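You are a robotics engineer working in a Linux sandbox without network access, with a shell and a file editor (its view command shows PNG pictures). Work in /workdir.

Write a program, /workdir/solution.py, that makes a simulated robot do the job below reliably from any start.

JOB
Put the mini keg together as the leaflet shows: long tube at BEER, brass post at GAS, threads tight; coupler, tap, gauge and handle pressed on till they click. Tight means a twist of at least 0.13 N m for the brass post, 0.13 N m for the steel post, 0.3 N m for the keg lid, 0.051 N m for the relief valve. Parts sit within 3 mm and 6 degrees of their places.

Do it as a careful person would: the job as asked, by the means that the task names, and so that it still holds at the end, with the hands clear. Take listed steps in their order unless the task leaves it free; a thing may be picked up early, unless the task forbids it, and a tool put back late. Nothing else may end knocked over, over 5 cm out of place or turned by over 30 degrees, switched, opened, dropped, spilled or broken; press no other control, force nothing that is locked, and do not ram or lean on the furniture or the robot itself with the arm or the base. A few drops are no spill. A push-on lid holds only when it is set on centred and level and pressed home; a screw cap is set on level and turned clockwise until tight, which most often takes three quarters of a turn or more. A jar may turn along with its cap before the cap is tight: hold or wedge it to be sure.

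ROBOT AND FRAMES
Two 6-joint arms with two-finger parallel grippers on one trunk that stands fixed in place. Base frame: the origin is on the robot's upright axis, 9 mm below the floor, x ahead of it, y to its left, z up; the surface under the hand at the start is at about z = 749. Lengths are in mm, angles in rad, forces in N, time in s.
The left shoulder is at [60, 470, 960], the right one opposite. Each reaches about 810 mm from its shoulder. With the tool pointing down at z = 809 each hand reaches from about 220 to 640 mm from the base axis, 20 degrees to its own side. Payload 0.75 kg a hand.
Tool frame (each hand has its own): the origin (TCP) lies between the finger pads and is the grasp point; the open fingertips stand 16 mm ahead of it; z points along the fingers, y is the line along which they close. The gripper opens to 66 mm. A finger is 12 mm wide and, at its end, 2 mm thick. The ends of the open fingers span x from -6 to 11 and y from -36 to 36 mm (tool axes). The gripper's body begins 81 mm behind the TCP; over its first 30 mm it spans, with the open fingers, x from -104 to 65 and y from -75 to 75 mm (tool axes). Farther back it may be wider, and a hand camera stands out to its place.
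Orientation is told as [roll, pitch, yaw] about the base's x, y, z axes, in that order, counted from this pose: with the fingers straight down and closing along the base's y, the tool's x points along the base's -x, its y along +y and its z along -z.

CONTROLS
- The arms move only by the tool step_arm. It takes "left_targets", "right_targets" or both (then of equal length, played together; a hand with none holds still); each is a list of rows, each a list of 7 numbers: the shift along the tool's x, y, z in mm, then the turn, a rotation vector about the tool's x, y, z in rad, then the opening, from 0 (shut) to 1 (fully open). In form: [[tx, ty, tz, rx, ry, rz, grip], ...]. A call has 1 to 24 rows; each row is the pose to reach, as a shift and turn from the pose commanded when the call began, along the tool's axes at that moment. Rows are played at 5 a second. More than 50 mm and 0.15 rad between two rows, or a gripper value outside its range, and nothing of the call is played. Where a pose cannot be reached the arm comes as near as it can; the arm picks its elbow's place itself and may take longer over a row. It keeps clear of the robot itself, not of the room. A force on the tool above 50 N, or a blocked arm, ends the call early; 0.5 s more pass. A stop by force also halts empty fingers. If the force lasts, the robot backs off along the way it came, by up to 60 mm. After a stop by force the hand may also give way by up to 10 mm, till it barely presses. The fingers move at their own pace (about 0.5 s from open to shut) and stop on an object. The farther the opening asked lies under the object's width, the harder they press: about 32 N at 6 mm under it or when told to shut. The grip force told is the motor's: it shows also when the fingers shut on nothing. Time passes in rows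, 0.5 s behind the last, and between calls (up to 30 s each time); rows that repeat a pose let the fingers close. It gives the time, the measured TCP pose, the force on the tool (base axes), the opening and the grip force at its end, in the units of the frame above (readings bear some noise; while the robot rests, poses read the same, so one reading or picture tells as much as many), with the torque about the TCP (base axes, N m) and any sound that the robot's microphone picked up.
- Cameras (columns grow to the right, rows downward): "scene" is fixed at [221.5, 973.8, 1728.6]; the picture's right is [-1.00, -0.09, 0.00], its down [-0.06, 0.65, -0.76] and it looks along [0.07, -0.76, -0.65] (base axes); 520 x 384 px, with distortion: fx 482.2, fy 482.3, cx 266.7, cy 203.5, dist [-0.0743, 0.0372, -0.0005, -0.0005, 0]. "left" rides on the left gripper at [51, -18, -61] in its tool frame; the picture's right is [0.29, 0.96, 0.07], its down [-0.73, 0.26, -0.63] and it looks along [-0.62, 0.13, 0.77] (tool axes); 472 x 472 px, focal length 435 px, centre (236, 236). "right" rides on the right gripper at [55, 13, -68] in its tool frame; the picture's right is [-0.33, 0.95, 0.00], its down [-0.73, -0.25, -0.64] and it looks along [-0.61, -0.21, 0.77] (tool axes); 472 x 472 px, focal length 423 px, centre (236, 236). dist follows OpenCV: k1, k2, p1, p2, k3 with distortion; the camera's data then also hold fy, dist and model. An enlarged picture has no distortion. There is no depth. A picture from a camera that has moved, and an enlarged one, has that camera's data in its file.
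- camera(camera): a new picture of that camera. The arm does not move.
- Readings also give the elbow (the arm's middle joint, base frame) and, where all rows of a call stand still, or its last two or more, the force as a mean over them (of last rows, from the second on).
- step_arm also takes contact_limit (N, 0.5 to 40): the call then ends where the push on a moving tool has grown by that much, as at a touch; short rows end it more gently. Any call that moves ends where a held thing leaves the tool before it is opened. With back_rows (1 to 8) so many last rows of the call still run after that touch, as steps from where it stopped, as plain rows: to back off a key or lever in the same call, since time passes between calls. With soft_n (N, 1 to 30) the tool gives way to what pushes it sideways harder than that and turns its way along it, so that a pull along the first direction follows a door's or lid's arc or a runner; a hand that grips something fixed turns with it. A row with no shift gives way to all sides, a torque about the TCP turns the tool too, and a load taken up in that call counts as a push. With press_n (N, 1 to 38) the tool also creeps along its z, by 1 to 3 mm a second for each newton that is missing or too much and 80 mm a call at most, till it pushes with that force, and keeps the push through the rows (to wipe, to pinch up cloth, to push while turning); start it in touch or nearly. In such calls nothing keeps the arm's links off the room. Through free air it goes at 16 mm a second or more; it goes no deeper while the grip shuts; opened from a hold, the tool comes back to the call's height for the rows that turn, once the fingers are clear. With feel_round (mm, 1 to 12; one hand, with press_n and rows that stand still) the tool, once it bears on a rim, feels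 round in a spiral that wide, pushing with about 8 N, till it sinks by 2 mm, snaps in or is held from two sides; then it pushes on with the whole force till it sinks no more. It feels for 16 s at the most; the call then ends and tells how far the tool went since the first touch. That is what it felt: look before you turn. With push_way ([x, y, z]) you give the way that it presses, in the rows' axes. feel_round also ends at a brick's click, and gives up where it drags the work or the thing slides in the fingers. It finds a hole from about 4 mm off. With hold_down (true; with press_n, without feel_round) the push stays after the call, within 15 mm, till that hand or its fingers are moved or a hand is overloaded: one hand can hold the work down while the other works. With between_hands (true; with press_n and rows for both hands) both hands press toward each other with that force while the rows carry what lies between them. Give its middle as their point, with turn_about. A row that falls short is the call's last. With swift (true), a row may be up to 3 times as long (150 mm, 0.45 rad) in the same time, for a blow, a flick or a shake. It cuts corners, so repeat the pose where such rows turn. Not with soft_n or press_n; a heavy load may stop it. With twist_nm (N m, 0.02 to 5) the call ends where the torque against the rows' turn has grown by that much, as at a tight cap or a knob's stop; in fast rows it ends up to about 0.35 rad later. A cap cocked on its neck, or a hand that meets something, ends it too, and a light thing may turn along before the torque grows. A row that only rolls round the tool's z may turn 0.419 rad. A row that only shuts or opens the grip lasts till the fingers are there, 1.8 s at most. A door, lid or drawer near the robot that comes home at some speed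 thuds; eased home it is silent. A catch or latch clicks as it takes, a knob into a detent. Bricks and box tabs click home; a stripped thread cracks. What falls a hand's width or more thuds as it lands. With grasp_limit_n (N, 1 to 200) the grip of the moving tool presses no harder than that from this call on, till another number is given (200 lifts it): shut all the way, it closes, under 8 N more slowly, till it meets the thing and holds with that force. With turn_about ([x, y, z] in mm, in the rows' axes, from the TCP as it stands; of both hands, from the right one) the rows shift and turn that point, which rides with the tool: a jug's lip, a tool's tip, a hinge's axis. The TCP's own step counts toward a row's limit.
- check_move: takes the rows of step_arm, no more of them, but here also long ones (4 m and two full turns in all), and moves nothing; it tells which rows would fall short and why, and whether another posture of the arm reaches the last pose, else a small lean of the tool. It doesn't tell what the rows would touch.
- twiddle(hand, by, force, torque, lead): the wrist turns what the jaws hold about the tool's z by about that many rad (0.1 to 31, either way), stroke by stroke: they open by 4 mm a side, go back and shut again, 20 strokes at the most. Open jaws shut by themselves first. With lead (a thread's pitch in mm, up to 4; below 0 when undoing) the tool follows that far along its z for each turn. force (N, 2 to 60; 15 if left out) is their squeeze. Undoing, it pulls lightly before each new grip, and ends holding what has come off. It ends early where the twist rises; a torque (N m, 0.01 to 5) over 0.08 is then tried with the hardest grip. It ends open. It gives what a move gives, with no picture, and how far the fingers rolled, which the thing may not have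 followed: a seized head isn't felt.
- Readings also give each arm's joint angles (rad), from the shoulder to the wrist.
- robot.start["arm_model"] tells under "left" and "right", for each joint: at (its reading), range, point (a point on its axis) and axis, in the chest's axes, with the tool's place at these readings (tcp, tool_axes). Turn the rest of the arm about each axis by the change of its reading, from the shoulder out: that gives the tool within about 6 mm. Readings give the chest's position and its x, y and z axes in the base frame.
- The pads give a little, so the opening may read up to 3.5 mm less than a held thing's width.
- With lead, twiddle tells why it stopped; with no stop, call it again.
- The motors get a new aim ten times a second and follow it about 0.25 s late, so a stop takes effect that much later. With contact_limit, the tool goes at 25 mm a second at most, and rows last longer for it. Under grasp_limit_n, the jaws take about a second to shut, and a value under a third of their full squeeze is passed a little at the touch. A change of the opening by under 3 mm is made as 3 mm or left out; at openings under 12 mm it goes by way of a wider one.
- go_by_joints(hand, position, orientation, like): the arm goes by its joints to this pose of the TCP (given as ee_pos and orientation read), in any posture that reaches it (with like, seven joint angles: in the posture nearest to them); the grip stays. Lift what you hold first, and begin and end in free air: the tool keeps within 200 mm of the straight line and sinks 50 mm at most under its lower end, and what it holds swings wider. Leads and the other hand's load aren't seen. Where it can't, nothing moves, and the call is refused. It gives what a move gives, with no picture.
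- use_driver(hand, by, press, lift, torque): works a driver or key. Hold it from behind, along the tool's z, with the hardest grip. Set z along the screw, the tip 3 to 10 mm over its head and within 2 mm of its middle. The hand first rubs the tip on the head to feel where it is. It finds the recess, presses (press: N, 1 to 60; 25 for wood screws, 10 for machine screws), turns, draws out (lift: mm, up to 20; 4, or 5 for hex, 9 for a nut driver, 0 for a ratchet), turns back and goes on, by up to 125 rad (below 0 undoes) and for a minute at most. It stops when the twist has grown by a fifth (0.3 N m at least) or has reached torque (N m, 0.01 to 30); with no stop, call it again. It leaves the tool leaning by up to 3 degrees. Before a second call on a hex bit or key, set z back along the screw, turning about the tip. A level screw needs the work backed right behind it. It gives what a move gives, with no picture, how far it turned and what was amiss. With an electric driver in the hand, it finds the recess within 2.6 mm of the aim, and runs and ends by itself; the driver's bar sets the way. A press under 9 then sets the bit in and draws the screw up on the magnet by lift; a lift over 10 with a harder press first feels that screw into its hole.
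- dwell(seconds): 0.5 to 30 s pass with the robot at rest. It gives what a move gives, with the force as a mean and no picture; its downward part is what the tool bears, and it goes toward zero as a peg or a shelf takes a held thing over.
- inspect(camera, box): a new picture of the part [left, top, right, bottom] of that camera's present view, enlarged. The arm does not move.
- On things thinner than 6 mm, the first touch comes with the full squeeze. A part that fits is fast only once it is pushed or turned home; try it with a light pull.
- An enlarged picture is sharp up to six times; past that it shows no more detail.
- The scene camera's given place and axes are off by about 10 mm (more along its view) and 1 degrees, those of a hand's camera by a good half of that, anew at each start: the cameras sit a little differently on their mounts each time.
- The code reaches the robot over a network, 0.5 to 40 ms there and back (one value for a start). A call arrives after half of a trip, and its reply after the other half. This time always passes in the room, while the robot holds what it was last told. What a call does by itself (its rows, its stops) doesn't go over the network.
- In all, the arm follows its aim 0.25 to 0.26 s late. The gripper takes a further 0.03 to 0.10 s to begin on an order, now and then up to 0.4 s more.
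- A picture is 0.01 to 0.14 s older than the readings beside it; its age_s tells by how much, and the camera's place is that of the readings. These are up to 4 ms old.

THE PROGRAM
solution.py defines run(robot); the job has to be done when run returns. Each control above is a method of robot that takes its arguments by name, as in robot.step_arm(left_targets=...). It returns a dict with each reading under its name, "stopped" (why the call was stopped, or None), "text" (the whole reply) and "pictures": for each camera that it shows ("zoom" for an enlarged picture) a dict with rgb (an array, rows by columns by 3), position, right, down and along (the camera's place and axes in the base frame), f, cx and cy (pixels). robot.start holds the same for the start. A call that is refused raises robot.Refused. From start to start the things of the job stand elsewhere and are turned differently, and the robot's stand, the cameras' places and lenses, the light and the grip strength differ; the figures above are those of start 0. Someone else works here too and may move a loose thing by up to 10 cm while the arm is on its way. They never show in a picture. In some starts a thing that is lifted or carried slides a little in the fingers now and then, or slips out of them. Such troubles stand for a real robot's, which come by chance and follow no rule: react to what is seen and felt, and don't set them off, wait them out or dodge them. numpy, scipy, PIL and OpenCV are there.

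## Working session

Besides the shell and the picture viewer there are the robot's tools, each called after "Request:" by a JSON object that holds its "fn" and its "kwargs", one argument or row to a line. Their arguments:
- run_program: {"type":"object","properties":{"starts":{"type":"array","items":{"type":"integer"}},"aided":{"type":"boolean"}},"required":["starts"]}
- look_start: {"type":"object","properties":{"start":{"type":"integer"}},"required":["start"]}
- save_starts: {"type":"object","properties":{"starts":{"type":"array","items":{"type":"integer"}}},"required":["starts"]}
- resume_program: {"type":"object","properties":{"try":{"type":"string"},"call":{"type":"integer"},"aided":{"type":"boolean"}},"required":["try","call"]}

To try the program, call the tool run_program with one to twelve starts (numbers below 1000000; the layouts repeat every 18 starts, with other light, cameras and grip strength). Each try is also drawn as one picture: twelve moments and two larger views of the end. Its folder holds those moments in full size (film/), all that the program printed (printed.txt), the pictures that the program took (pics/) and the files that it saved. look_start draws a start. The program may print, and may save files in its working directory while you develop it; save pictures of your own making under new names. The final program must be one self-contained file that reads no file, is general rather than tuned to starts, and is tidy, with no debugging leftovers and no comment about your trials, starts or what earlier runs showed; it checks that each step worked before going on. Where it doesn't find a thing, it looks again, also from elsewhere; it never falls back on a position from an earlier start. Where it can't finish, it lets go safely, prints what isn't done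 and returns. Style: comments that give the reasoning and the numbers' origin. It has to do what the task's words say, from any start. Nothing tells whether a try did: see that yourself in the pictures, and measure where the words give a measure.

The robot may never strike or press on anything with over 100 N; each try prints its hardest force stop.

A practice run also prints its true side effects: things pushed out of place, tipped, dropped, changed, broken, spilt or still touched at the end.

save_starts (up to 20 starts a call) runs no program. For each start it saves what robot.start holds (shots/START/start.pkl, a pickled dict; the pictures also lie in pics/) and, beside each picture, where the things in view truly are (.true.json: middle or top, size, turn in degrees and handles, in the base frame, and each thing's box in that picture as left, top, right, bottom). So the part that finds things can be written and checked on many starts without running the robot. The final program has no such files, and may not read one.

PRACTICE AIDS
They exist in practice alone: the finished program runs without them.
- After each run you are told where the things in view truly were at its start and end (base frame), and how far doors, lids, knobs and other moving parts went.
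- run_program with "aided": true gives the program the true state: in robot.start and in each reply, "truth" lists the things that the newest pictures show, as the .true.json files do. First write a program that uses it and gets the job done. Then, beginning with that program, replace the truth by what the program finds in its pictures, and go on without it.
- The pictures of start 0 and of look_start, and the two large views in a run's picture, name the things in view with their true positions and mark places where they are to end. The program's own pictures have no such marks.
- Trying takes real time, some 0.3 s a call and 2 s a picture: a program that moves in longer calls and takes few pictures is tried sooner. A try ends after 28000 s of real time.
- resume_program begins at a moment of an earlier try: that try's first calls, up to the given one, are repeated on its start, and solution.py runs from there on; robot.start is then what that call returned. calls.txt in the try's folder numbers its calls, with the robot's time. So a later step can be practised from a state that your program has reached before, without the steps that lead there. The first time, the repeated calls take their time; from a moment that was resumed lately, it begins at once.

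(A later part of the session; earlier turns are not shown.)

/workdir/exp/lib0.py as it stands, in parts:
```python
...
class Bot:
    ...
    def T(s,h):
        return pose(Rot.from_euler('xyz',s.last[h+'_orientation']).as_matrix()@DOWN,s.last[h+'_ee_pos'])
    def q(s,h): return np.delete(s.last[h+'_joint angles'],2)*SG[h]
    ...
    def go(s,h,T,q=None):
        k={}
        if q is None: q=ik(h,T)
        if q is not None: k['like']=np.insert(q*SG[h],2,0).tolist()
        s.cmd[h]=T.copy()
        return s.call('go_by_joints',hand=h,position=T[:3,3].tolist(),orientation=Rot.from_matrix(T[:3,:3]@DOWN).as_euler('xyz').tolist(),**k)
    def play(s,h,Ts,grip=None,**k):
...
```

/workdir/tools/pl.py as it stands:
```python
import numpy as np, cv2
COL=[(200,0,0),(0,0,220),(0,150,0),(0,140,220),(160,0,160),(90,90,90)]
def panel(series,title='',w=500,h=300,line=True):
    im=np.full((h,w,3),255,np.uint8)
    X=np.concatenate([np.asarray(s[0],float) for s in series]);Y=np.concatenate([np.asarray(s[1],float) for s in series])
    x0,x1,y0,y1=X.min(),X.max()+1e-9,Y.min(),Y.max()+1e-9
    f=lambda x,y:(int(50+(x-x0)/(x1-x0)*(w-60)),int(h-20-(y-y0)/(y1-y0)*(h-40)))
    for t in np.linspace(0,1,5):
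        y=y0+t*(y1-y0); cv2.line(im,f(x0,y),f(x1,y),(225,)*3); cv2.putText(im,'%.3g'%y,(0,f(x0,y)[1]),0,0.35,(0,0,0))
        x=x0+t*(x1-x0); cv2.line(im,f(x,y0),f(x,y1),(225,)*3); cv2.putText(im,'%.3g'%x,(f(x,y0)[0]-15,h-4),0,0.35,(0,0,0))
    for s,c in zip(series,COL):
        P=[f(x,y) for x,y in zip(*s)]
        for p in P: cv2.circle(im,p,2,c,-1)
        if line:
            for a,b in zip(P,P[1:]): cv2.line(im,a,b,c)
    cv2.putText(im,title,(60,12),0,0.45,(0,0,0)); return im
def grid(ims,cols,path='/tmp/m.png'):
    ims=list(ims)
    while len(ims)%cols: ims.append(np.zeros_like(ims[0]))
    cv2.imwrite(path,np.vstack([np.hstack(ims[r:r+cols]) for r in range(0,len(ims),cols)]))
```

View /tmp/m.png

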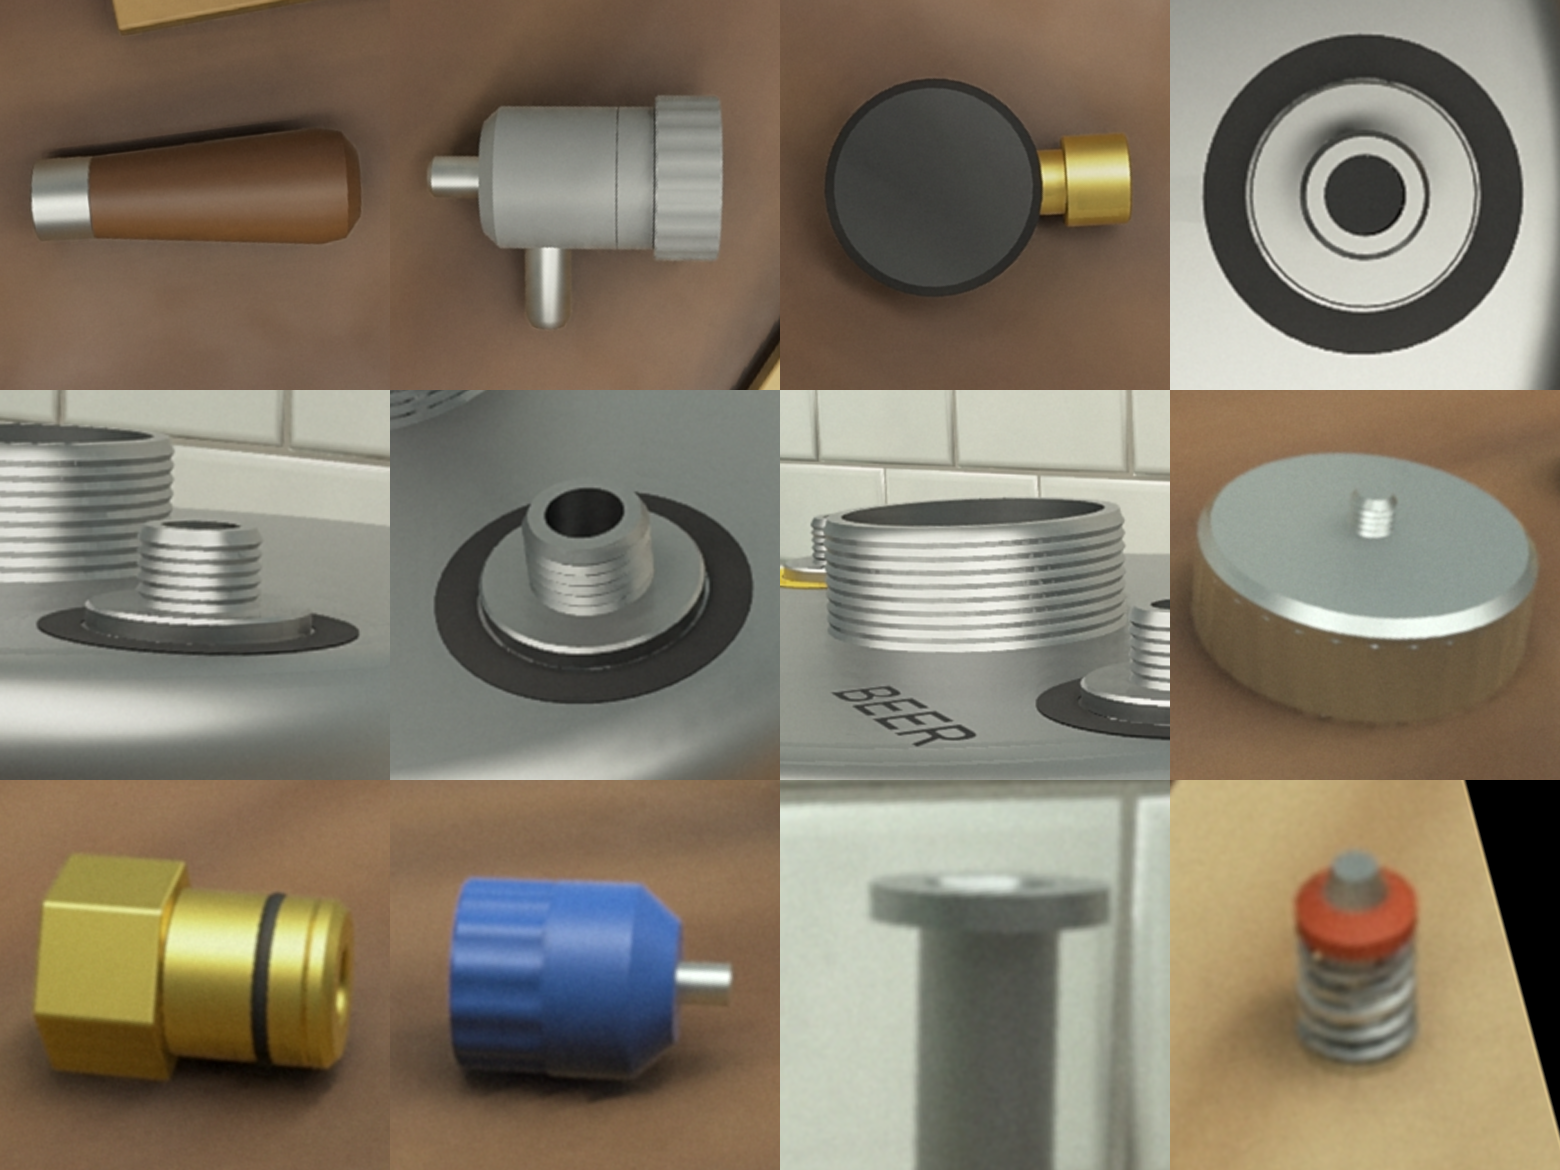

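```bash
cd /workdir; mkdir -p src; cat > /tmp/a.py <<'E'
import json,numpy as np,collections
A=collections.defaultdict(dict)
for s in range(18):
    for c in ('scene','left','right'):
        for t in json.load(open(f'shots/{s}/pics/000_{c}.true.json'))['things']: A[t['name']][s]=np.array(t['size'])
sc={s:(A['mini keg'][s][1:].sum()+A['long dip tube'][s][2])/(183+161+143) for s in range(18)}
for it in range(3):
    S={n:np.mean([v/sc[s] for s,v in d.items()],0) for n,d in A.items()}
    sc={s:sum(A[n][s]@S[n] for n in A if s in A[n])/sum(S[n]@S[n] for n in A if s in A[n]) for s in range(18)}; sc={s:v/sc[0] for s,v in sc.items()}
for n in S: print(n,S[n].round(2))
print({s:round(float(v),4) for s,v in sc.items()})
E
python3 /tmp/a.py
cat > src/10_geometry.py <<'E'
# ---------------------------------------------------------------------------
# Rigid-body helpers. A pose is a 4x4 matrix; lengths are mm, angles rad.
# ---------------------------------------------------------------------------
EX, EY, EZ = np.eye(3)
DOWN = np.diag([-1.0, 1.0, -1.0])  # the tool's axes at orientation [0, 0, 0]


def norm(v):
    return np.linalg.norm(v, axis=-1)


def unit(v):
    v = np.asarray(v, float)
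    return v / np.maximum(norm(v), 1e-12)[..., None]


def wrap(angle):
    return (angle + np.pi) % (2 * np.pi) - np.pi


def heading(v):
    return np.arctan2(v[1], v[0])


def rot(vector):
    return cv2.Rodrigues(np.array(vector, float))[0]


def rotvec(R):
    return Rotation.from_matrix(R[:3, :3]).as_rotvec()


def rx(angle):
    return rot(EX * angle)


def ry(angle):
    return rot(EY * angle)


def rz(angle):
    return rot(EZ * angle)


def angle_between(a, b):
    return np.arctan2(norm(np.cross(a, b)), np.dot(a, b))


def swing(a, b):
    """The smallest rotation that takes direction a to direction b."""
    return rot(unit(np.cross(a, b)) * angle_between(a, b))


def pose(R=np.eye(3), p=(0, 0, 0)):
    T = np.eye(4)
    T[:3, :3], T[:3, 3] = R, p
    return T


def at(x, y, z):
    return pose(p=(x, y, z))


def inv(T):
    return pose(T[:3, :3].T, -T[:3, :3].T @ T[:3, 3])


def apply(T, points):
    return np.asarray(points, float) @ T[:3, :3].T + T[:3, 3]


def shifted(T, shift):
    return pose(T[:3, :3], T[:3, 3] + shift)


def nudged(T, step):
    """T shifted by step[:3] and turned about its own origin by step[3:]."""
    return pose(rot(step[3:]) @ T[:3, :3], T[:3, 3] + step[:3])


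def difference(A, B):
    """The step for which nudged(B, step) is A."""
    return np.r_[A[:3, 3] - B[:3, 3], rotvec(A[:3, :3] @ B[:3, :3].T)]


def turned_about(T, R, point):
    return pose(R @ T[:3, :3], point + R @ (T[:3, 3] - point))
E
cat > src/00_head.py <<'E'
"""Assemble the mini keg."""
import cv2
import numpy as np
from scipy.spatial.transform import Rotation
E
cat > src/20_solids.py <<'E'
# ---------------------------------------------------------------------------
# Shapes. Every part is a few bodies of revolution, so its outline in a picture
# can be computed for any pose and laid over what the camera really sees.
# ---------------------------------------------------------------------------
class Solid:
    """A body of revolution about the z axis of its frame.

    The profile runs from the bottom round the outside to the top. Each row is
    (radius, height, how clearly that rim shows from 0 to 1, colour of the
    surface from there to the next row). With sides it is a prism, and the
    radii are those of its flats.
    """

    def __init__(self, rows, frame=np.eye(4), sides=0):
        self.rows, self.frame, self.sides = rows, frame, sides
        self.r, self.z, self.rim = np.array([row[:3] for row in rows], float).T
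        self.colours = [row[3] for row in rows]
        self.normals = unit(np.c_[np.diff(self.z), -np.diff(self.r)])

    def placed(self, T, scale=1.0):
        rows = [(r * scale, z * scale, rim, colour) for r, z, rim, colour in self.rows]
        return Solid(rows, T @ pose(self.frame[:3, :3], self.frame[:3, 3] * scale), self.sides)

    def outline(self, eye, gap):
        """Rows of point, tangent, outward normal and weight, about gap apart."""
        eye = apply(inv(self.frame), eye)
        pieces = []

        def add(angle, r, z, tangent, normal, weight):
            out = np.c_[np.cos(angle), np.sin(angle), 0 * angle]
            points = out * np.reshape(r, (-1, 1)) + EZ * np.reshape(z, (-1, 1))
            pieces.append(np.c_[points, tangent + 0 * out, out * normal[0] + EZ * normal[1], weight + 0 * angle])

        sector = 2 * np.pi / max(self.sides, 1)
        for i in np.flatnonzero(self.rim):
            count = int(np.clip(2 * np.pi * self.r[i] / gap, 12, 120))
            angle = (np.arange(count) + 0.5) * 2 * np.pi / count
            facing = np.round(angle / sector) * sector if self.sides else angle
            add(angle, self.r[i] / np.cos(angle - facing), self.z[i], np.c_[-np.sin(facing), np.cos(facing), 0 * angle],
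                unit(self.normals[max(i - 1, 0):i + 1].sum(0)), self.rim[i])
        for i, (nr, nz) in enumerate(self.normals):
            count = min(int(np.hypot(self.r[i + 1] - self.r[i], self.z[i + 1] - self.z[i]) / gap + 0.4), 40)
            if nr < 0.05 or count == 0:
                continue
            t = (np.arange(count) + 0.5) / count
            r, z = self.r[i] + t * (self.r[i + 1] - self.r[i]), self.z[i] + t * (self.z[i + 1] - self.z[i])
            for k in range(self.sides):
                add((k + 0.5) * sector + 0 * t, r / np.cos(sector / 2), z, EZ, (nr, nz), 1.0)
            # A smooth side shows where the line of sight grazes it.
            graze = (r + nz * (z - eye[2]) / nr) / max(norm(eye[:2]), 1e-6)
            seen = np.abs(graze) < 1
            for side in () if self.sides else (-1, 1):
                angle = heading(eye) + side * np.arccos(graze[seen])
                add(angle, r[seen], z[seen], np.c_[-nz * np.cos(angle), -nz * np.sin(angle), nr + 0 * angle], (nr, nz), 1.0)
        rows = np.vstack(pieces + [np.zeros((0, 10))])
        R = self.frame[:3, :3]
        return np.c_[apply(self.frame, rows[:, :3]), rows[:, 3:6] @ R.T, rows[:, 6:9] @ R.T, rows[:, 9]]

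    def surface(self, gap):
        """Points spread over the surface, their normals and their colours."""
        points, normals, colours = [], [], []
        for i, (nr, nz) in enumerate(self.normals):
            (r0, r1), (z0, z1) = self.r[i:i + 2], self.z[i:i + 2]
            count = int(np.pi * (r0 + r1) * np.hypot(r1 - r0, z1 - z0) / gap ** 2 + 0.5)
            t = (np.arange(count) + 0.5) / max(count, 1)
            if abs(r1 - r0) > 0.1:
                t = (np.sqrt(r0 ** 2 + t * (r1 ** 2 - r0 ** 2)) - r0) / (r1 - r0)
            angle = 2.39996 * np.arange(count)  # the golden angle spreads them evenly
            out = np.c_[np.cos(angle), np.sin(angle), 0 * angle]
            points.append(out * (r0 + t * (r1 - r0))[:, None] + EZ * (z0 + t * (z1 - z0))[:, None])
            normals.append(out * nr + EZ * nz)
            colours += [self.colours[i]] * count
        return apply(self.frame, np.vstack(points)), np.vstack(normals) @ self.frame[:3, :3].T, np.array(colours, str)

    def hides(self, points, eye):
        """Which points' lines of sight cross one of the profile's cones."""
        back = inv(self.frame)
        p = apply(back, points)
        d = apply(back, eye) - p
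        flat = np.maximum((d[:, :2] ** 2).sum(1), 1e-9)
        near = (p[:, 0] * d[:, 1] - p[:, 1] * d[:, 0]) ** 2 / flat < self.r.max() ** 2
        p, d = p[near], d[near]
        rise = np.where(np.abs(np.diff(self.z)) < 1e-3, 1e-3, np.diff(self.z))[:, None]
        u0, u1 = (p[:, 2] - self.z[:-1, None]) / rise, d[:, 2] / rise
        r0, r1 = self.r[:-1, None] + u0 * np.diff(self.r)[:, None], u1 * np.diff(self.r)[:, None]
        a = flat[near] - r1 ** 2
        b = (p[:, :2] * d[:, :2]).sum(1) - r0 * r1
        square = b ** 2 - a * ((p[:, :2] ** 2).sum(1) - r0 ** 2)
        hidden = np.zeros(len(points), bool)
        for sign in (-1, 1):
            t = (-b + sign * np.sqrt(np.maximum(square, 0))) / np.where(a == 0, 1e-12, a)
            u = u0 + t * u1
            hidden[near] |= ((square > 0) & (t > 0) & (t < 1) & (u >= 0) & (u <= 1)).any(0)
        return hidden


def placed(shape, T, scale=1.0):
    return [solid.placed(T, scale) for solid in shape]


def unhidden(points, eye, solids):
    seen = np.ones(len(points), bool)
    for solid in solids:
        seen[seen] = ~solid.hides(points[seen], eye)
    return seen
E
cat > src/30_picture.py <<'E'
# ---------------------------------------------------------------------------
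# Pictures, and fitting a shape's outline to their edges.
# ---------------------------------------------------------------------------
class Picture:
    """A hand camera's picture, with the camera's pose as well as it is known."""

    def __init__(self, data, camera):
        self.rgb, self.camera = data["rgb"], camera
        self.f = data["f"]
        self.centre = np.array([data["cx"], data["cy"]]) - 0.5  # counted from the first pixel's middle
        self.size = np.array(self.rgb.shape[1::-1])
        self.free = np.ones(self.rgb.shape[:2], np.uint8)  # 0 where a finger covers the view
        # Colour differences count double: mirror-like parts differ little from the wood in brightness.
        mix = np.float32([[0.33, 0.33, 0.33], [1, -1, 0], [0.5, 0.5, -1]])
        smooth = cv2.GaussianBlur(cv2.transform(self.rgb.astype(np.float32), mix), (0, 0), 1.0)
        self.slopes = [cv2.Sobel(smooth, cv2.CV_32F, *order, scale=0.125) for order in ((1, 0), (0, 1))]

    @property
    def eye(self):
        return self.camera[:3, 3]

    def project(self, points):
        local = apply(inv(self.camera), points)
        return local[..., :2] / np.maximum(local[..., 2:], 1.0) * self.f + self.centre

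    def ray(self, pixels):
        flat = (np.asarray(pixels, float) - self.centre) / self.f
        return flat @ self.camera[:3, :2].T + self.camera[:3, 2]

    def on_level(self, pixels, z):
        ray = self.ray(pixels)
        return self.eye + ray * ((z - self.eye[2]) / np.minimum(ray[..., 2:], -0.02))

    def mm_per_pixel(self, point):
        return max((point - self.eye) @ self.camera[:3, 2], 20.0) / self.f

    def shows(self, pixels, margin=3):
        inside = ((pixels > margin) & (pixels < self.size - 1 - margin)).all(-1)
        index = np.clip(np.round(pixels), 0, self.size - 1).astype(int)
        return inside & (self.free[index[..., 1], index[..., 0]] > 0)

    def outline(self, shape, T, others=(), gap_px=5.0):
        """The visible outline of the shape at T: points, pixels, pixel normals, weights."""
        eye = apply(inv(T), self.eye)
        rows = np.vstack([solid.outline(eye, gap_px * self.mm_per_pixel(T[:3, 3])) for solid in shape])
        rows = rows[self.shows(self.project(apply(T, rows[:, :3])))]
        lifted = rows[:, :3] + 0.12 * rows[:, 6:9]  # off the surface, so that it does not hide its own edge
        rows = rows[unhidden(lifted, eye, shape) & unhidden(apply(T, lifted), self.eye, others)]
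        points = apply(T, rows[:, :3])
        pixels = self.project(points)
        along = unit(self.project(apply(T, rows[:, :3] + 0.05 * rows[:, 3:6])) - pixels)
        return points, pixels, along[:, ::-1] * [1, -1], rows[:, 9]

    def nearest_edges(self, pixels, normals, reach):
        """For each pixel, the offset along its normal to the likeliest edge, and that edge's clarity."""
        half = int(2.5 * reach) + 2
        steps = np.arange(-half, half + 1)
        grid = (pixels[:, None] + steps[:, None] * normals[:, None]).astype(np.float32)
        gx, gy = (cv2.remap(slope, grid, None, cv2.INTER_LINEAR) for slope in self.slopes)
        nx, ny = normals[:, 0, None, None], normals[:, 1, None, None]
        across, along = norm(gx * nx + gy * ny), norm(gx * ny - gy * nx)
        left, mid, right = across[:, :-2], across[:, 1:-1], across[:, 2:]
        strength = np.maximum(mid - 1.5 * along[:, 1:-1], 0) * (mid >= left) * (mid > right) * self.shows(grid[:, 1:-1])
        clarity = strength ** 2 / (strength ** 2 + 2.0 ** 2)  # grain gives slopes of about 1 level a pixel
        best = np.argmax(clarity * strength ** 0.3 * np.exp(-0.5 * (steps[1:-1] / reach) ** 2), 1)
        pick = np.arange(len(pixels)), best
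        bend = np.minimum(left[pick] - 2 * mid[pick] + right[pick], -1e-6)
        return steps[1:-1][best] + np.clip(0.5 * (left[pick] - right[pick]) / bend, -0.5, 0.5), clarity[pick]

    def pull(self, points, normals):
        """How fast each point's pixel moves along its normal when the point moves."""
        local = apply(inv(self.camera), points)
        rate = np.c_[normals, -(normals * local[:, :2]).sum(1) / local[:, 2]] * (self.f / local[:, 2:])
        return rate @ self.camera[:3, :3].T


class Fit:
    """A fitted pose, the share of its outline that lies on edges, and what the pictures tell of it."""

    def __init__(self, T, score=0.0, count=0, information=np.zeros((6, 6))):
        self.T, self.score, self.count, self.information = T, score, count, information


def spread(shift, turn, axes=np.eye(3)):
    """Information matrix of a pose known to these deviations along and about the axes."""
    both = np.kron(np.eye(2), axes)
    return both @ np.diag(np.r_[np.ones(3) * shift, np.ones(3) * turn] ** -2.0) @ both.T


def fit_outline(pictures, shape, T, prior, others=(), reaches=(5, 3, 2, 1.3, 1, 1), expected=None):
    """Move the shape till its outline lies on the pictures' edges.

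    The search narrows over the rounds (reaches, in pixels). The prior holds the
    pose near the expected one in the directions that the pictures leave open.
    """
    expected = T if expected is None else expected
    result = Fit(T)
    for reach in reaches:
        rates, offsets, weights, total = [], [], [], 0.0
        for picture in pictures:
            points, pixels, normals, weight = picture.outline(shape, T, others)
            if len(points):
                offset, clarity = picture.nearest_edges(pixels, normals, reach)
                pull = picture.pull(points, normals)
                rates.append(np.c_[pull, np.cross(points - T[:3, 3], pull)])
                offsets.append(offset)
                weights.append(weight * clarity)
                total += weight.sum()
        if total < 5:
            return Fit(T)
        rates, offsets, weights = np.vstack(rates), np.concatenate(offsets), np.concatenate(weights)
        step, away = np.zeros(6), difference(T, expected)
        for width in (1.5 * reach, 0.8 * reach, 0.5 * reach):
            w = weights / (1 + ((offsets - rates @ step) / width) ** 2) ** 2
            information = rates.T @ (rates * w[:, None]) / reach ** 2
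            step = np.linalg.solve(information + prior, rates.T @ (w * offsets) / reach ** 2 - prior @ away)
        T = nudged(T, step)
        score = weights @ np.exp(-0.5 * (offsets - rates @ step) ** 2) / total
        result = Fit(T, score, total, information)
    return result
E
cat > src/25_parts.py <<'E'
E
cat > tools/shapes0.py <<'E'
# first guesses; refined by tools/fitshape.py
M,K,Y,G,B,R,W='metal','black','yellow','grey','blue','red','wood'
def port(c): return [(18,0,1,c),(12.8,0,0.4,M),(12.8,2.2,0,M),(12.3,2.7,0.4,M),(6.9,2.7,0,M),(6.9,10.6,0,M),(5.9,11.5,0.3,M),(4.35,11.5,1,K),(4.35,0,0,K)]
SHAPES={
'keg':[([(0,-144,0,K),(91.5,-144,0.5,K),(91.5,-130,0.5,K),(90,-128,0,M),(90,-10,0,M),(89.2,-6.2,0,M),(87,-2.9,0,M),(83.8,-0.8,0,M),(80,0,0,M),(21,0,0,M),(21,16,0,M),(20.2,16.9,0.4,M),(18.4,16.9,1,K),(18.4,0,0,K)],np.eye(4),0),
       (port(Y),at(-62,0,0),0),(port(K),at(62,0,0),0)],
}
E
cat > tools/dev.py <<'E'
import glob,pickle,sys,time,json,os
for _f in sorted(glob.glob('/workdir/src/*.py')): exec(compile(open(_f).read(),_f,'exec'))
exec(open('/workdir/tools/pl.py').read())
np.set_printoptions(precision=3,suppress=True,linewidth=200)
def campose(p):
    R=np.array([p['right'],p['down'],p['along']]).T
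    u,_,v=np.linalg.svd(R); return pose(u@v,p['position'])
def readT(r,h): return pose(Rotation.from_euler('xyz',r[h+'_orientation']).as_matrix()@DOWN,r[h+'_ee_pos'])
def rundir(n,s=None): return sorted(glob.glob('/workdir/runs/%03d_start%s'%(n,'*' if s is None else s)))[0]
def draw(pic,items,text='',size=None,flip=True):
    k=2; im=cv2.resize(pic.rgb[...,::-1],None,fx=k,fy=k,interpolation=cv2.INTER_CUBIC)
    for it,c in zip(items,[(0,255,0),(255,0,255),(255,255,0),(0,128,255)]*9):
        for u in pic.outline(*it)[1]: cv2.circle(im,(int(((u[0]+.5)*k-.5)*8),int(((u[1]+.5)*k-.5)*8)),12,c,-1,cv2.LINE_AA,3)
    if flip: im=im[::-1,::-1]
    im=cv2.resize(im,(size or 472,)*2,interpolation=cv2.INTER_AREA)
    for i,t in enumerate(text.split('\n')): cv2.putText(im,t,(3,14+15*i),0,.45,(0,255,255))
    return im
E
cat > /tmp/a.py <<'E'
exec(open('/workdir/tools/dev.py').read()); exec(open('/workdir/tools/shapes0.py').read())
keg=[Solid(*s) for s in SHAPES['keg']]
st,L=pickle.load(open(rundir(7,0)+'/log.pkl','rb'))
P=[Picture(r['pictures']['zoom'],campose(r['pictures']['zoom'])) for n,k,r,c in L if n=='inspect']
T=pose(rz(np.radians(-115)),[440,-117,893]); ims=[]
for p in P[0:4]+P[46:50]:
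    t=time.time(); f=fit_outline([p],keg,T,spread(30,.1),reaches=(20,15,10,7,5,3,2,1.3,1,1)); print(time.time()-t,f.score,f.count,difference(f.T,T))
    ims.append(draw(p,[(keg,f.T),(keg,T)],size=390))
grid(ims,4)
E
python3 /tmp/a.py
```

```text
mini keg [183.29 183.29 160.5 ]
short gas tube [12.97 12.97 44.89]
poppet [10.58 10.58 25.87]
long dip tube [ 12.97  12.97 143.2 ]
lid seal [55.49 55.49  4.75]
brass post [20.99 24.21 31.55]
gas coupler [30.6  43.94 53.64]
steel post [20.99 24.21 31.55]
beer tap [30.6  62.77 53.64]
keg lid [55.47 55.47 23.95]
relief valve [18.17 18.17 24.92]
pressure gauge [38.19 17.14 53.64]
tap handle [22.99 22.99 62.93]
tube rack [200.68  57.31  28.69]
drying board [210.13  66.94  19.06]
{0: 1.0, 1: 1.0769, 2: 1.0036, 3: 1.1198, 4: 1.0286, 5: 1.0958, 6: 1.0697, 7: 1.1173, 8: 1.0142, 9: 1.0423, 10: 1.085, 11: 1.0213, 12: 1.0356, 13: 1.005, 14: 1.1335, 15: 1.0766, 16: 1.01, 17: 1.0236}
0.05164957046508789 0.48503601316595124 338.4000000000001 [ 7.462 -5.004 11.324  0.005 -0.063  0.026]
0.04756736755371094 0.5974946250156437 310.80000000000007 [ 6.947 -5.127  8.552  0.009 -0.057  0.018]
0.04958987236022949 0.5930233445821705 303.6 [12.495 -1.758  6.965  0.01  -0.06   0.033]
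0.05121922492980957 0.33805047901290436 342.20000000000005 [ -3.485  -5.831 -26.527   0.01    0.118   0.042]
0.04975152015686035 0.6766876146794085 321.40000000000003 [-6.083  0.73  -3.844 -0.02   0.033 -0.029]
0.04927945137023926 0.5887722882914765 247.60000000000002 [ 1.488 -3.255 -2.19   0.042 -0.004  0.001]
0.053250789642333984 0.5599778400340008 354.1000000000001 [ 0.949 -2.897 -1.521  0.01   0.006 -0.007]
0.052007436752319336 0.5936378630705669 334.6 [-1.458 -3.399 -1.14   0.002  0.008 -0.009]
```

View /tmp/m.png

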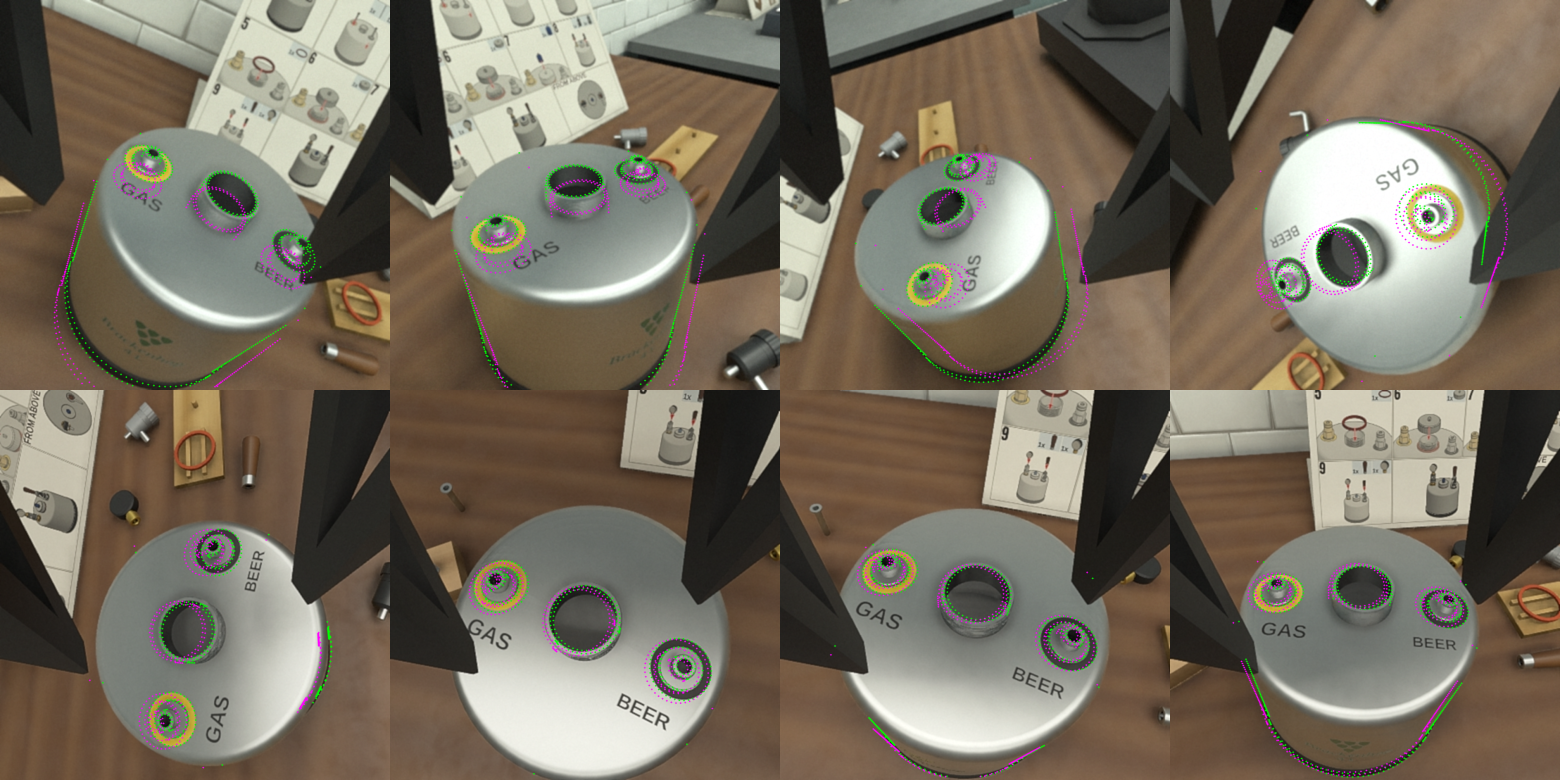

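```bash
cd /workdir; python3 - <<'E'
import re
p='src/20_solids.py'; s=open(p).read()
a=s.index("        for i in np.flatnonzero(self.rim):"); b=s.index("        for i, (nr, nz) in enumerate(self.normals):\n            count = min(")
s=s[:a]+'''        for i in np.flatnonzero(self.r):
            count = int(np.clip(2 * np.pi * self.r[i] / gap, 12, 120))
            angle = (np.arange(count) + 0.5) * 2 * np.pi / count
            facing = np.round(angle / sector) * sector if self.sides else angle
            faces = self.normals[max(i - 1, 0):i + 1]
            toward = (np.outer(faces[:, 0], eye[0] * np.cos(facing) + eye[1] * np.sin(facing) - self.r[i])
                      + faces[:, 1:] * (eye[2] - self.z[i])) > 0
            # Even a faint rim shows where the surface turns away from the eye there.
            weight = np.maximum(self.rim[i] * toward.any(0), 0.7 * (toward[0] != toward[-1]))
            angle, facing = angle[weight > 0], facing[weight > 0]
            add(angle, self.r[i] / np.cos(angle - facing), self.z[i], np.c_[-np.sin(facing), np.cos(facing), 0 * angle],
                unit(faces.sum(0)), weight[weight > 0])
'''+s[b:]
s=s.replace('''def placed(shape''','''class Block:
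    """A convex body with eight corners: four round one end, then the same four round the other."""

    FACES = np.array([[0, 1, 2, 3], [4, 5, 6, 7]] + [[i, (i + 1) % 4, (i + 1) % 4 + 4, i + 4] for i in range(4)])

    def __init__(self, corners):
        self.corners = np.array(corners, float)
        faces = self.corners[self.FACES]
        self.middles = faces.mean(1)
        normals = unit(np.cross(faces[:, 2] - faces[:, 0], faces[:, 3] - faces[:, 1]))
        self.normals = normals * np.sign((normals * (self.middles - self.corners.mean(0))).sum(1))[:, None]

    def outline(self, eye, gap):
        """The silhouette, without the second end, where the real body goes on."""
        toward = (self.normals * (eye - self.middles)).sum(1) > 0
        pieces = []
        for i in range(4):
            for j, face in (((i + 1) % 4, 0), (i + 4, 2 + (i - 1) % 4)):
                if toward[2 + i] != toward[face]:
                    edge = self.corners[j] - self.corners[i]
                    count = int(norm(edge) / gap) + 1
                    points = self.corners[i] + np.outer((np.arange(count) + 0.5) / count, edge)
                    pieces.append(np.c_[points, np.tile(np.r_[unit(edge), 0, 0, 0, 1], (count, 1))])
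        return np.vstack(pieces)

    def hides(self, points, eye):
        return np.zeros(len(points), bool)


def placed(shape''')
open(p,'w').write(s)
p='src/30_picture.py'; s=open(p).read()
s=s.replace('''        along = unit(self.project(apply(T, rows[:, :3] + 0.05 * rows[:, 3:6])) - pixels)
        return points, pixels, along[:, ::-1] * [1, -1], rows[:, 9]
''','''        along = (self.project(apply(T, rows[:, :3] + 0.05 * rows[:, 3:6])) - pixels) / 0.05
        shortened = np.minimum(norm(along) * norm(points - self.eye) / self.f, 1)  # edges seen end-on count less
        return points, pixels, unit(along)[:, ::-1] * [1, -1], rows[:, 9] * shortened
''')
s=s.replace("picture.outline(shape, T, others)\n            if len","picture.outline(shape(picture) if callable(shape) else shape, T, others)\n            if len")
s=s.replace('''    def pull(self''','''    def edge_maps(self, cell):
        """Edge clarity for eight directions on a grid of that many pixels; unseen places are indifferent."""
        if cell not in self.cache:
            gx, gy = self.slopes
            xx, xy, yy = ((a * b).sum(2) for a, b in ((gx, gx), (gx, gy), (gy, gy)))
            maps = []
            for angle in np.arange(8) * np.pi / 8:
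                c, s = float(np.cos(angle)), float(np.sin(angle))
                across = np.maximum(c * c * xx + 2 * c * s * xy + s * s * yy, 0)
                strength = np.maximum(np.sqrt(across) - 2 * np.sqrt(np.abs(xx + yy - across)), 0)
                clarity = cv2.dilate(strength ** 2 / (strength ** 2 + 3.0 ** 2), np.ones((cell | 1, cell | 1), np.uint8))
                clarity[self.free == 0] = UNSEEN
                maps.append(self.coarse(clarity, cell))
            self.cache[cell] = np.array(maps)
        return self.cache[cell]

    def coarse(self, image, cell):
        columns, rows = self.size // cell
        return cv2.resize(image[:rows * cell, :columns * cell], (columns, rows), interpolation=cv2.INTER_AREA)

    def pull(self''')
s=s.replace("for order in ((1, 0), (0, 1))]\n","for order in ((1, 0), (0, 1))]\n        self.cache = {}\n")
s=s.replace('class Picture:','UNSEEN = 0.25  # the score of an outline point that cannot be seen\n\n\nclass Picture:')
s+='''

def slid_sum(maps, layers, cells, weights, reach, outside):
    """The weighted mean of the maps under the given cells, for every shift up to reach."""
    padded = np.pad(maps, ((0, 0), (2 * reach + 1,) * 2, (2 * reach + 1,) * 2), constant_values=outside)
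    windows = np.lib.stride_tricks.sliding_window_view(padded, (2 * reach + 1,) * 2, axis=(1, 2))
    cells = np.clip(cells + reach + 1, 0, np.array(windows.shape[2:0:-1]) - 1)
    return np.tensordot((weights / weights.sum()).astype(np.float32), windows[layers, cells[:, 1], cells[:, 0]], 1)


def slide(picture, shape, T, reach_mm, others=(), cell=3, keep=1):
    """Slide the outline over the picture. Gives the best scores with their shifts in pixels."""
    _, pixels, normals, weights = picture.outline(shape, T, others, gap_px=2.0 * cell)
    if len(pixels) < 8:
        return []
    reach = int(min(reach_mm / picture.mm_per_pixel(T[:3, 3]) / cell + 1, 45))
    layers = np.round(np.arctan2(normals[:, 1], normals[:, 0]) * 8 / np.pi).astype(int) % 8
    scores = slid_sum(picture.edge_maps(cell), layers, ((pixels + 0.5) // cell).astype(int), weights, reach, UNSEEN)
    rows, columns = np.nonzero(scores == cv2.dilate(scores, np.ones((5, 5), np.uint8)))
    order = np.argsort(-scores[rows, columns])[:keep]
    return [(scores[rows[i], columns[i]], cell * np.array([columns[i] - reach, rows[i] - reach])) for i in order]


def locate(pictures, shape, T, reach_mm, prior, others=()):
    """Fit a shape that may lie up to reach_mm from T. The first picture is the one that is searched."""
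    first, best = pictures[0], Fit(T)
    cell = int(np.clip(reach_mm / first.mm_per_pixel(T[:3, 3]) / 10, 3, 6))
    for _, shift in slide(first, shape(first) if callable(shape) else shape, T, reach_mm, others, cell, keep=2):
        start = shifted(T, first.camera[:3, :2] @ shift * first.mm_per_pixel(T[:3, 3]))
        for reaches in ((4, 3, 2, 1.3, 1, 1), (12, 9, 6, 4, 3, 2, 1.3, 1, 1)):
            best = max(best, fit_outline(pictures, shape, start, prior, others, reaches, T), key=lambda fit: fit.score)
    return best
'''
open(p,'w').write(s)
E
cat > tools/fitshape.py <<'E'
def fitshape(make,x0,sig,obs,iters=4,reach=(2,1.5,1,1),minscore=0.3,verbose=True):
    """make(x,pic)->shape. obs: list of dict(pics,T,prior,expected,others). joint GN over shape params and poses"""
    x=np.array(x0,float); sig=np.array(sig,float); free=np.flatnonzero(sig>0)
    for it in range(iters):
        rc=reach[min(it,len(reach)-1)]
        H=np.diag(sig[free]**-2.); g=-H@(x-x0)[free]; sc=[]
        for o in obs:
            f=fit_outline(o['pics'],lambda p:make(x,p),o['T'],o['prior'],o.get('others',()),(rc*1.5,rc,1),o['expected']); o['T']=T=f.T; o['score']=f.score; sc.append(f.score)
            if f.score<minscore: continue
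            A=[];r=[];w=[]
            for p in o['pics']:
                P,u,n,wt=p.outline(make(x,p),T,o.get('others',()))
                if len(P)<3: continue
                off,cl=p.nearest_edges(u,n,rc); pull=p.pull(P,n); J=np.zeros((len(P),len(free)))
                from scipy.spatial import cKDTree
                eye=apply(inv(T),p.eye); gap=5*p.mm_per_pixel(T[:3,3])
                for k,j in enumerate(free):
                    y=x.copy(); y[j]+=1e-4
                    Q=apply(T,np.vstack([s.outline(eye,gap) for s in make(y,p)])[:,:3]); d,i=cKDTree(Q).query(P)
                    J[:,k]=((Q[i]-P)*pull).sum(1)/1e-4*(d<2e-2)
                A.append(np.c_[J,pull,np.cross(P-T[:3,3],pull)]); r.append(off); w.append(wt*cl/(1+(off/rc)**2)**2)
            A=np.vstack(A);r=np.concatenate(r);w=np.concatenate(w); M=A.T@(A*w[:,None]); b=A.T@(w*r); m=len(free)
            M[m:,m:]+=o['prior']; b[m:]-=o['prior']@difference(T,o['expected']); K=M[:m,m:]@np.linalg.inv(M[m:,m:])
            H+=M[:m,:m]-K@M[m:,:m]; g+=b[:m]-K@b[m:]
        x[free]+=np.linalg.solve(H,g)
        if verbose: print('it',it,'score',np.round(np.percentile(sc,[10,50,90]),3))
    sd=np.zeros(len(x)); sd[free]=np.sqrt(np.diag(np.linalg.inv(H)))
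    return x,sd
E
cat > tools/fitfingers.py <<'E'
exec(open('/workdir/tools/dev.py').read()); exec(open('/workdir/tools/fitshape.py').read())
def make(x,p):
    c=np.c_[np.reshape(x[:16],(8,2)),[16]*4+[-25]*4]
    return [Block((c+[0,p.width/2,0])*[1,s,1]) for s in(1,-1)]
x0=np.array([-2,0, 5,0, 5,1.7, -2,1.7, -17,0, 20,0, 20,13, -17,13.]); sig=np.array([2,0,2,.3,2,1,2,1,4,1,4,1,4,4,4,4])
obs=[]
def mk(d,T,w):
    p=Picture(d,np.eye(4)); p.width=w; return p
def add(pics,X):
    E=inv(X); 
    # prior about the camera: rotation pivots at the camera centre
    S=np.eye(6); t=E[:3,3]; S[:3,3:]=np.array([[0,-t[2],t[1]],[t[2],0,-t[0]],[-t[1],t[0],0]])
    obs.append(dict(pics=pics,T=E,expected=E,prior=S.T@spread(4,.007)@S))
for s in (0,7):
    st,L=pickle.load(open(rundir(7,s)+'/log.pkl','rb'))
    for h in('left','right'):
        pics=[]
        for i,(n,k,r,c) in enumerate(L[:-2]):
            if n=='step_arm' and h+'_targets' in k and L[i+2][0]=='inspect' and L[i+1][0]=='inspect' and r[h+'_grip_width']>15:
                pics+=[mk(L[i+j][2]['pictures']['zoom'],None,r[h+'_grip_width']) for j in(1,2)]
        add(pics[2:]+pics[:2],inv(readT(st,h))@campose(st['pictures'][h]))
for s in range(1,18):
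    st=pickle.load(open(f'/workdir/shots/{s}/start.pkl','rb'))
    for h in('left','right'):
        if s!=7: add([mk(st['pictures'][h],None,66)],inv(readT(st,h))@campose(st['pictures'][h]))
x=x0
for sub,rs in ((obs[:4],(12,8,5,3,2,1)),(obs,(3,2,1,1,1))):
    for o in sub: o['T']=locate(o['pics'],lambda p:make(x,p),o['expected'],12,o['prior']).T
    x,sd=fitshape(make,x,sig,sub,len(rs),rs,0.02 if sub is not obs else 0.4)
    print(x.reshape(8,2).round(2).tolist(),sd)
D=np.array([difference(inv(o['T']),inv(o['expected'])) for o in obs]); print(D.mean(0),D.std(0)); print(D[:4]); print(np.round([o['score'] for o in obs],2))
grid([draw(p,[(make(x,p),o['T'])],size=390) for o in obs[:2] for p in o['pics'][:4]],4)
pickle.dump([inv(o['T']) for o in obs[:4]],open('/tmp/X.pkl','wb'))
E
python3 tools/fitfingers.py
```

```text
it 0 score [0.171 0.214 0.229]
it 1 score [0.285 0.385 0.403]
it 2 score [0.373 0.613 0.636]
it 3 score [0.442 0.851 0.869]
it 4 score [0.444 0.869 0.897]
it 5 score [0.445 0.871 0.899]
[[-2.98, 0.0], [7.08, -0.0], [7.02, 1.57], [-2.0, 1.7], [-16.4, 3.68], [18.36, -0.5], [15.46, 19.37], [-17.0, 13.0]] [0.922 0.    0.922 0.025 0.922 0.05  2.    1.    0.926 0.037 0.973 0.087 0.922 0.125 4.    4.   ]
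it 0 score [0.733 0.937 0.962]
it 1 score [0.741 0.957 0.976]
it 2 score [0.741 0.96  0.977]
it 3 score [0.742 0.961 0.978]
it 4 score [0.74  0.961 0.978]
[[-2.11, 0.0], [7.89, 0.03], [7.87, 1.55], [-2.0, 1.7], [-16.2, 3.79], [18.15, -0.62], [16.07, 19.49], [-17.0, 13.0]] [0.57  0.    0.57  0.018 0.57  0.037 2.    1.    0.569 0.03  0.645 0.089 0.568 0.089 4.    4.   ]
[-0.433 -0.116  0.031 -0.     0.    -0.002] [3.141 3.232 4.238 0.005 0.006 0.006]
[[ 1.092  2.805  3.111 -0.003  0.001 -0.007]
 [ 1.256  3.994 -2.956 -0.007  0.004  0.002]
 [ 2.949 -7.005  1.568 -0.003  0.01  -0.008]
 [-5.046 -3.161 -3.38  -0.003  0.009  0.001]]
[0.87 0.86 0.85 0.89 0.98 0.92 0.98 0.98 0.96 0.92 0.96 0.95 0.99 0.63 0.98 0.94 0.97 0.98 0.95 0.37 0.97 0.96 0.99 0.97 0.96 0.94 0.87 0.97 0.92 0.96 0.97 0.59 0.96 0.95 0.97 0.45]
```

View /tmp/m.png

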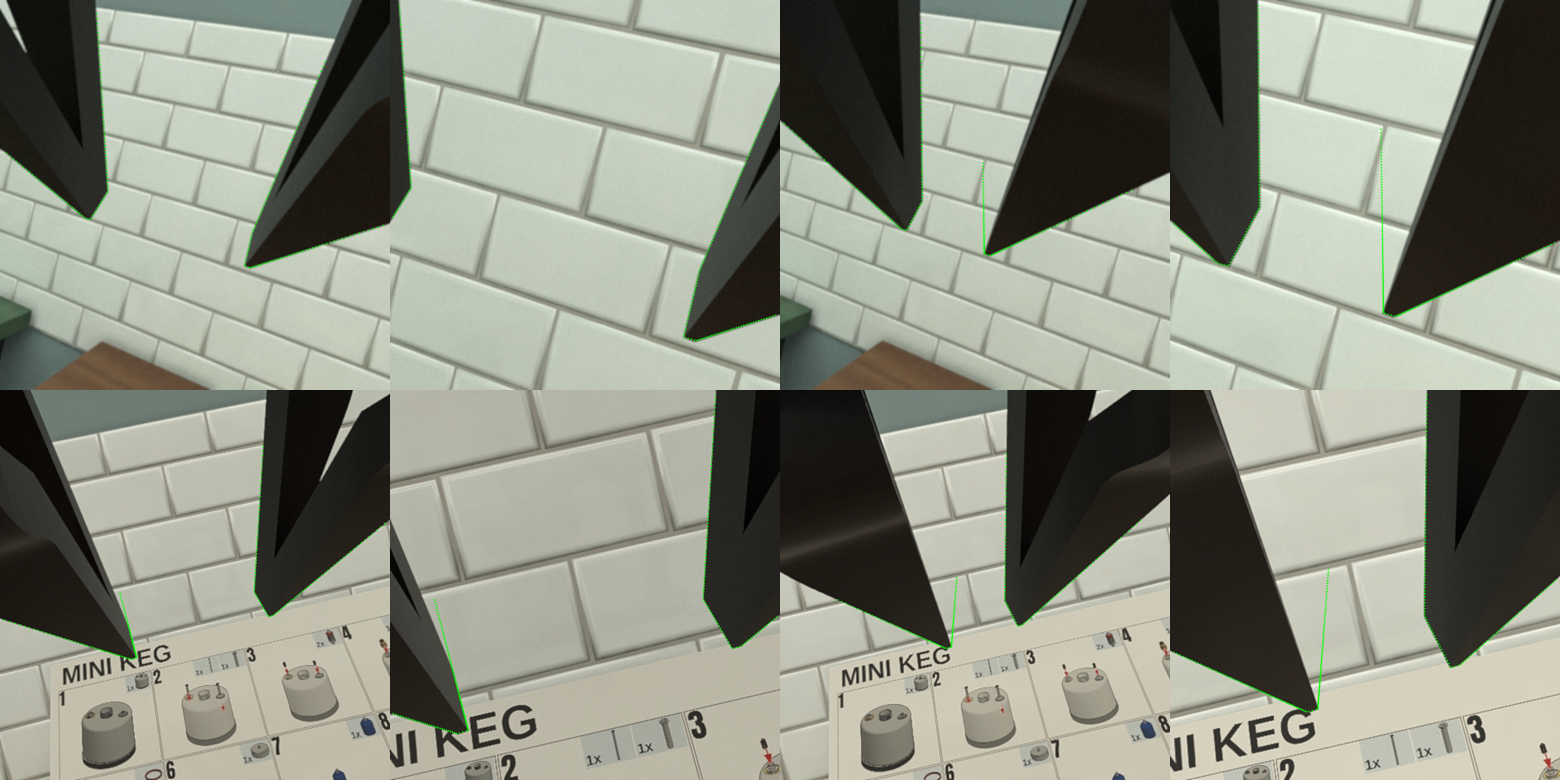

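```bash
cd /workdir; sed -i 's|^    c=np.c_\[np.reshape(x\[:16\],(8,2))|    x=np.array(x); x[11]=x[9]; x[3]=0; x[6]=x[0]; x[7]=x[5]; x[15]=x[13]; x[14]=x[8]+2\n&|; s|^x0=np.array.*|x0=np.array([-2.1,0, 7.9,0, 7.9,1.6, -2,1.7, -16.2,3.7, 18,3.7, 16,19.5, -17,13.]); sig=np.array([2,0,2,0,2,1,0,0,4,1,4,0,4,4,0,0])|' tools/fitfingers.py; python3 tools/fitfingers.py | tail -8
cat > tools/fitkeg.py <<'E'
exec(open('/workdir/tools/dev.py').read()); exec(open('/workdir/tools/fitshape.py').read())
M,K,Y='metal','black','yellow'
N='ring fl flh nip niph hole d neck neckh necki R Rf H hf rs neckt'.split()
x0=np.array([18,12.8,2.7,6.9,11.5,4.35,62,21,16.9,18.4,90,91.65,160.5,14,10,20.2]); sig=np.ones(len(x0))*2; sig[[11,12]]=0.03
def make(x,p=None):
    ring,fl,flh,nip,niph,hole,d,neck,neckh,necki,R,Rf,H,hf,rs,neckt=x; b=neckh-H
    port=lambda c:[(ring,0,1,c),(fl,0,0.4,M),(fl,flh-.5,0,M),(fl-.5,flh,0.4,M),(nip,flh,0,M),(nip,niph-.9,0,M),(nip-.9,niph,0.3,M),(hole,niph,1,K),(hole,0,0,K)]
    body=[(0,b,0,K),(Rf-1.5,b,0,K),(Rf,b+1.5,0,K),(Rf,b+hf-1,0,K),(R,b+hf,0.5,M)]+[(R-rs+rs*np.cos(a),-rs+rs*np.sin(a),0,M) for a in np.linspace(0,np.pi/2,6)]+[(neck,0,0,M),(neck,neckh-.9,0,M),(neckt,neckh,0.4,M),(necki,neckh,1,K),(necki,0,0,K)]
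    return placed([Solid(body),Solid(port(Y),at(-d,0,0)),Solid(port(K),at(d,0,0))],np.eye(4),p.scale if p else 1)
Xs=pickle.load(open('/tmp/X.pkl','rb')); obs=[]
FING=np.array([[-2.1,0,16],[7.9,0,16],[7.9,1.6,16],[-2,1.6,16],[-16.2,3.7,-25],[18,3.7,-25],[18,19.5,-25],[-16,19.5,-25]])
for si,(s,sc,c,yaw,zt) in enumerate(((0,1,[440,-117],-115,749),(7,1.1173,[319,37],-175,735))):
    st,L=pickle.load(open(rundir(7,s)+'/log.pkl','rb')); T=pose(rz(np.radians(yaw)),c+[zt+143.6*sc])
    for i,(n,k,r,_) in enumerate(L):
        if n=='inspect' and L[i-1][0]=='dwell':
            h=k['camera']; X=Xs[si*2+(h=='right')]; Tt=readT(L[i-1][2],h); p=Picture(r['pictures']['zoom'],Tt@X); p.scale=sc
            for sg in(1,-1):
                hull=cv2.convexHull(p.project(apply(Tt,(FING+[0,33,0])*[1,sg,1])).astype(np.int32)); cv2.fillConvexPoly(p.free,hull,0); cv2.polylines(p.free,[hull],True,0,7)
            o=dict(pics=[p],expected=T,prior=spread(20,.07),s=s,h=h,tool=Tt,X=X,r=L[i-1][2],cmd=_[h]); o['T']=locate([p],make(x0,p),T,30,o['prior']).T; p.cache={}; obs.append(o)
x,sd=fitshape(make,x0,sig,obs[::2],4,(3,2,1.5,1),0.45)
for o in obs:
    p=o['pics'][0]; o['T']=locate([p],make(x,p),o['expected'],30,o['prior']).T; p.cache={}
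x,sd=fitshape(make,x,sig,obs,2,(1,1),0.5)
print(dict(zip(N,x.round(2).tolist())),sd)
pickle.dump([{k:v for k,v in o.items() if k!='pics'} for o in obs],open('/workdir/exp/kegobs.pkl','wb'))
obs.sort(key=lambda o:o['score'])
grid([draw(o['pics'][0],[(make(x,o['pics'][0]),o['T'])],'%.2f'%o['score'],390) for o in obs[:3]+obs[30::25]],4)
E
time python3 tools/fitkeg.py
```

```text
it 4 score [0.748 0.957 0.977]
[[-1.76, 0.0], [8.3, 0.0], [8.22, 1.59], [-2.0, 1.7], [-15.94, 3.84], [14.96, 3.7], [16.46, 19.51], [-17.0, 13.0]] [0.564 0.    0.565 0.    0.565 0.037 0.    0.    0.563 0.023 0.594 0.    0.562 0.085 0.    0.   ]
[-0.106 -0.343  0.182 -0.     0.    -0.002] [3.236 3.181 4.185 0.005 0.006 0.006]
[[ 1.478  2.783  3.173 -0.003  0.    -0.007]
 [ 1.756  3.639 -2.964 -0.009  0.003 -0.001]
 [ 3.29  -7.098  1.614 -0.003  0.01  -0.008]
 [-4.714 -2.928 -3.3   -0.001  0.009  0.003]]
[0.91 0.93 0.94 0.93 0.98 0.92 0.98 0.98 0.96 0.91 0.96 0.95 0.99 0.62 0.98 0.94 0.97 0.98 0.95 0.42 0.96 0.96 0.99 0.97 0.96 0.93 0.87 0.97 0.93 0.96 0.96 0.59 0.96 0.95 0.97 0.47]
it 0 score [0.576 0.625 0.672]
it 1 score [0.735 0.804 0.839]
it 2 score [0.772 0.837 0.873]
it 3 score [0.763 0.832 0.883]
it 0 score [0.778 0.841 0.885]
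it 1 score [0.781 0.842 0.888]
{'ring': 17.48, 'fl': 12.86, 'flh': 1.65, 'nip': 6.96, 'niph': 11.13, 'hole': 3.92, 'd': 62.64, 'neck': 19.48, 'neckh': 16.79, 'necki': 19.56, 'R': 90.04, 'Rf': 91.78, 'H': 160.42, 'hf': 21.85, 'rs': 9.81, 'neckt': 19.56} [0.01  0.012 0.032 0.016 0.024 0.012 0.029 0.031 0.019 0.013 0.033 0.029 0.03  0.124 0.056 0.015]
real	1m49.830s
user	1m49.040s
sys	0m0.931s
```

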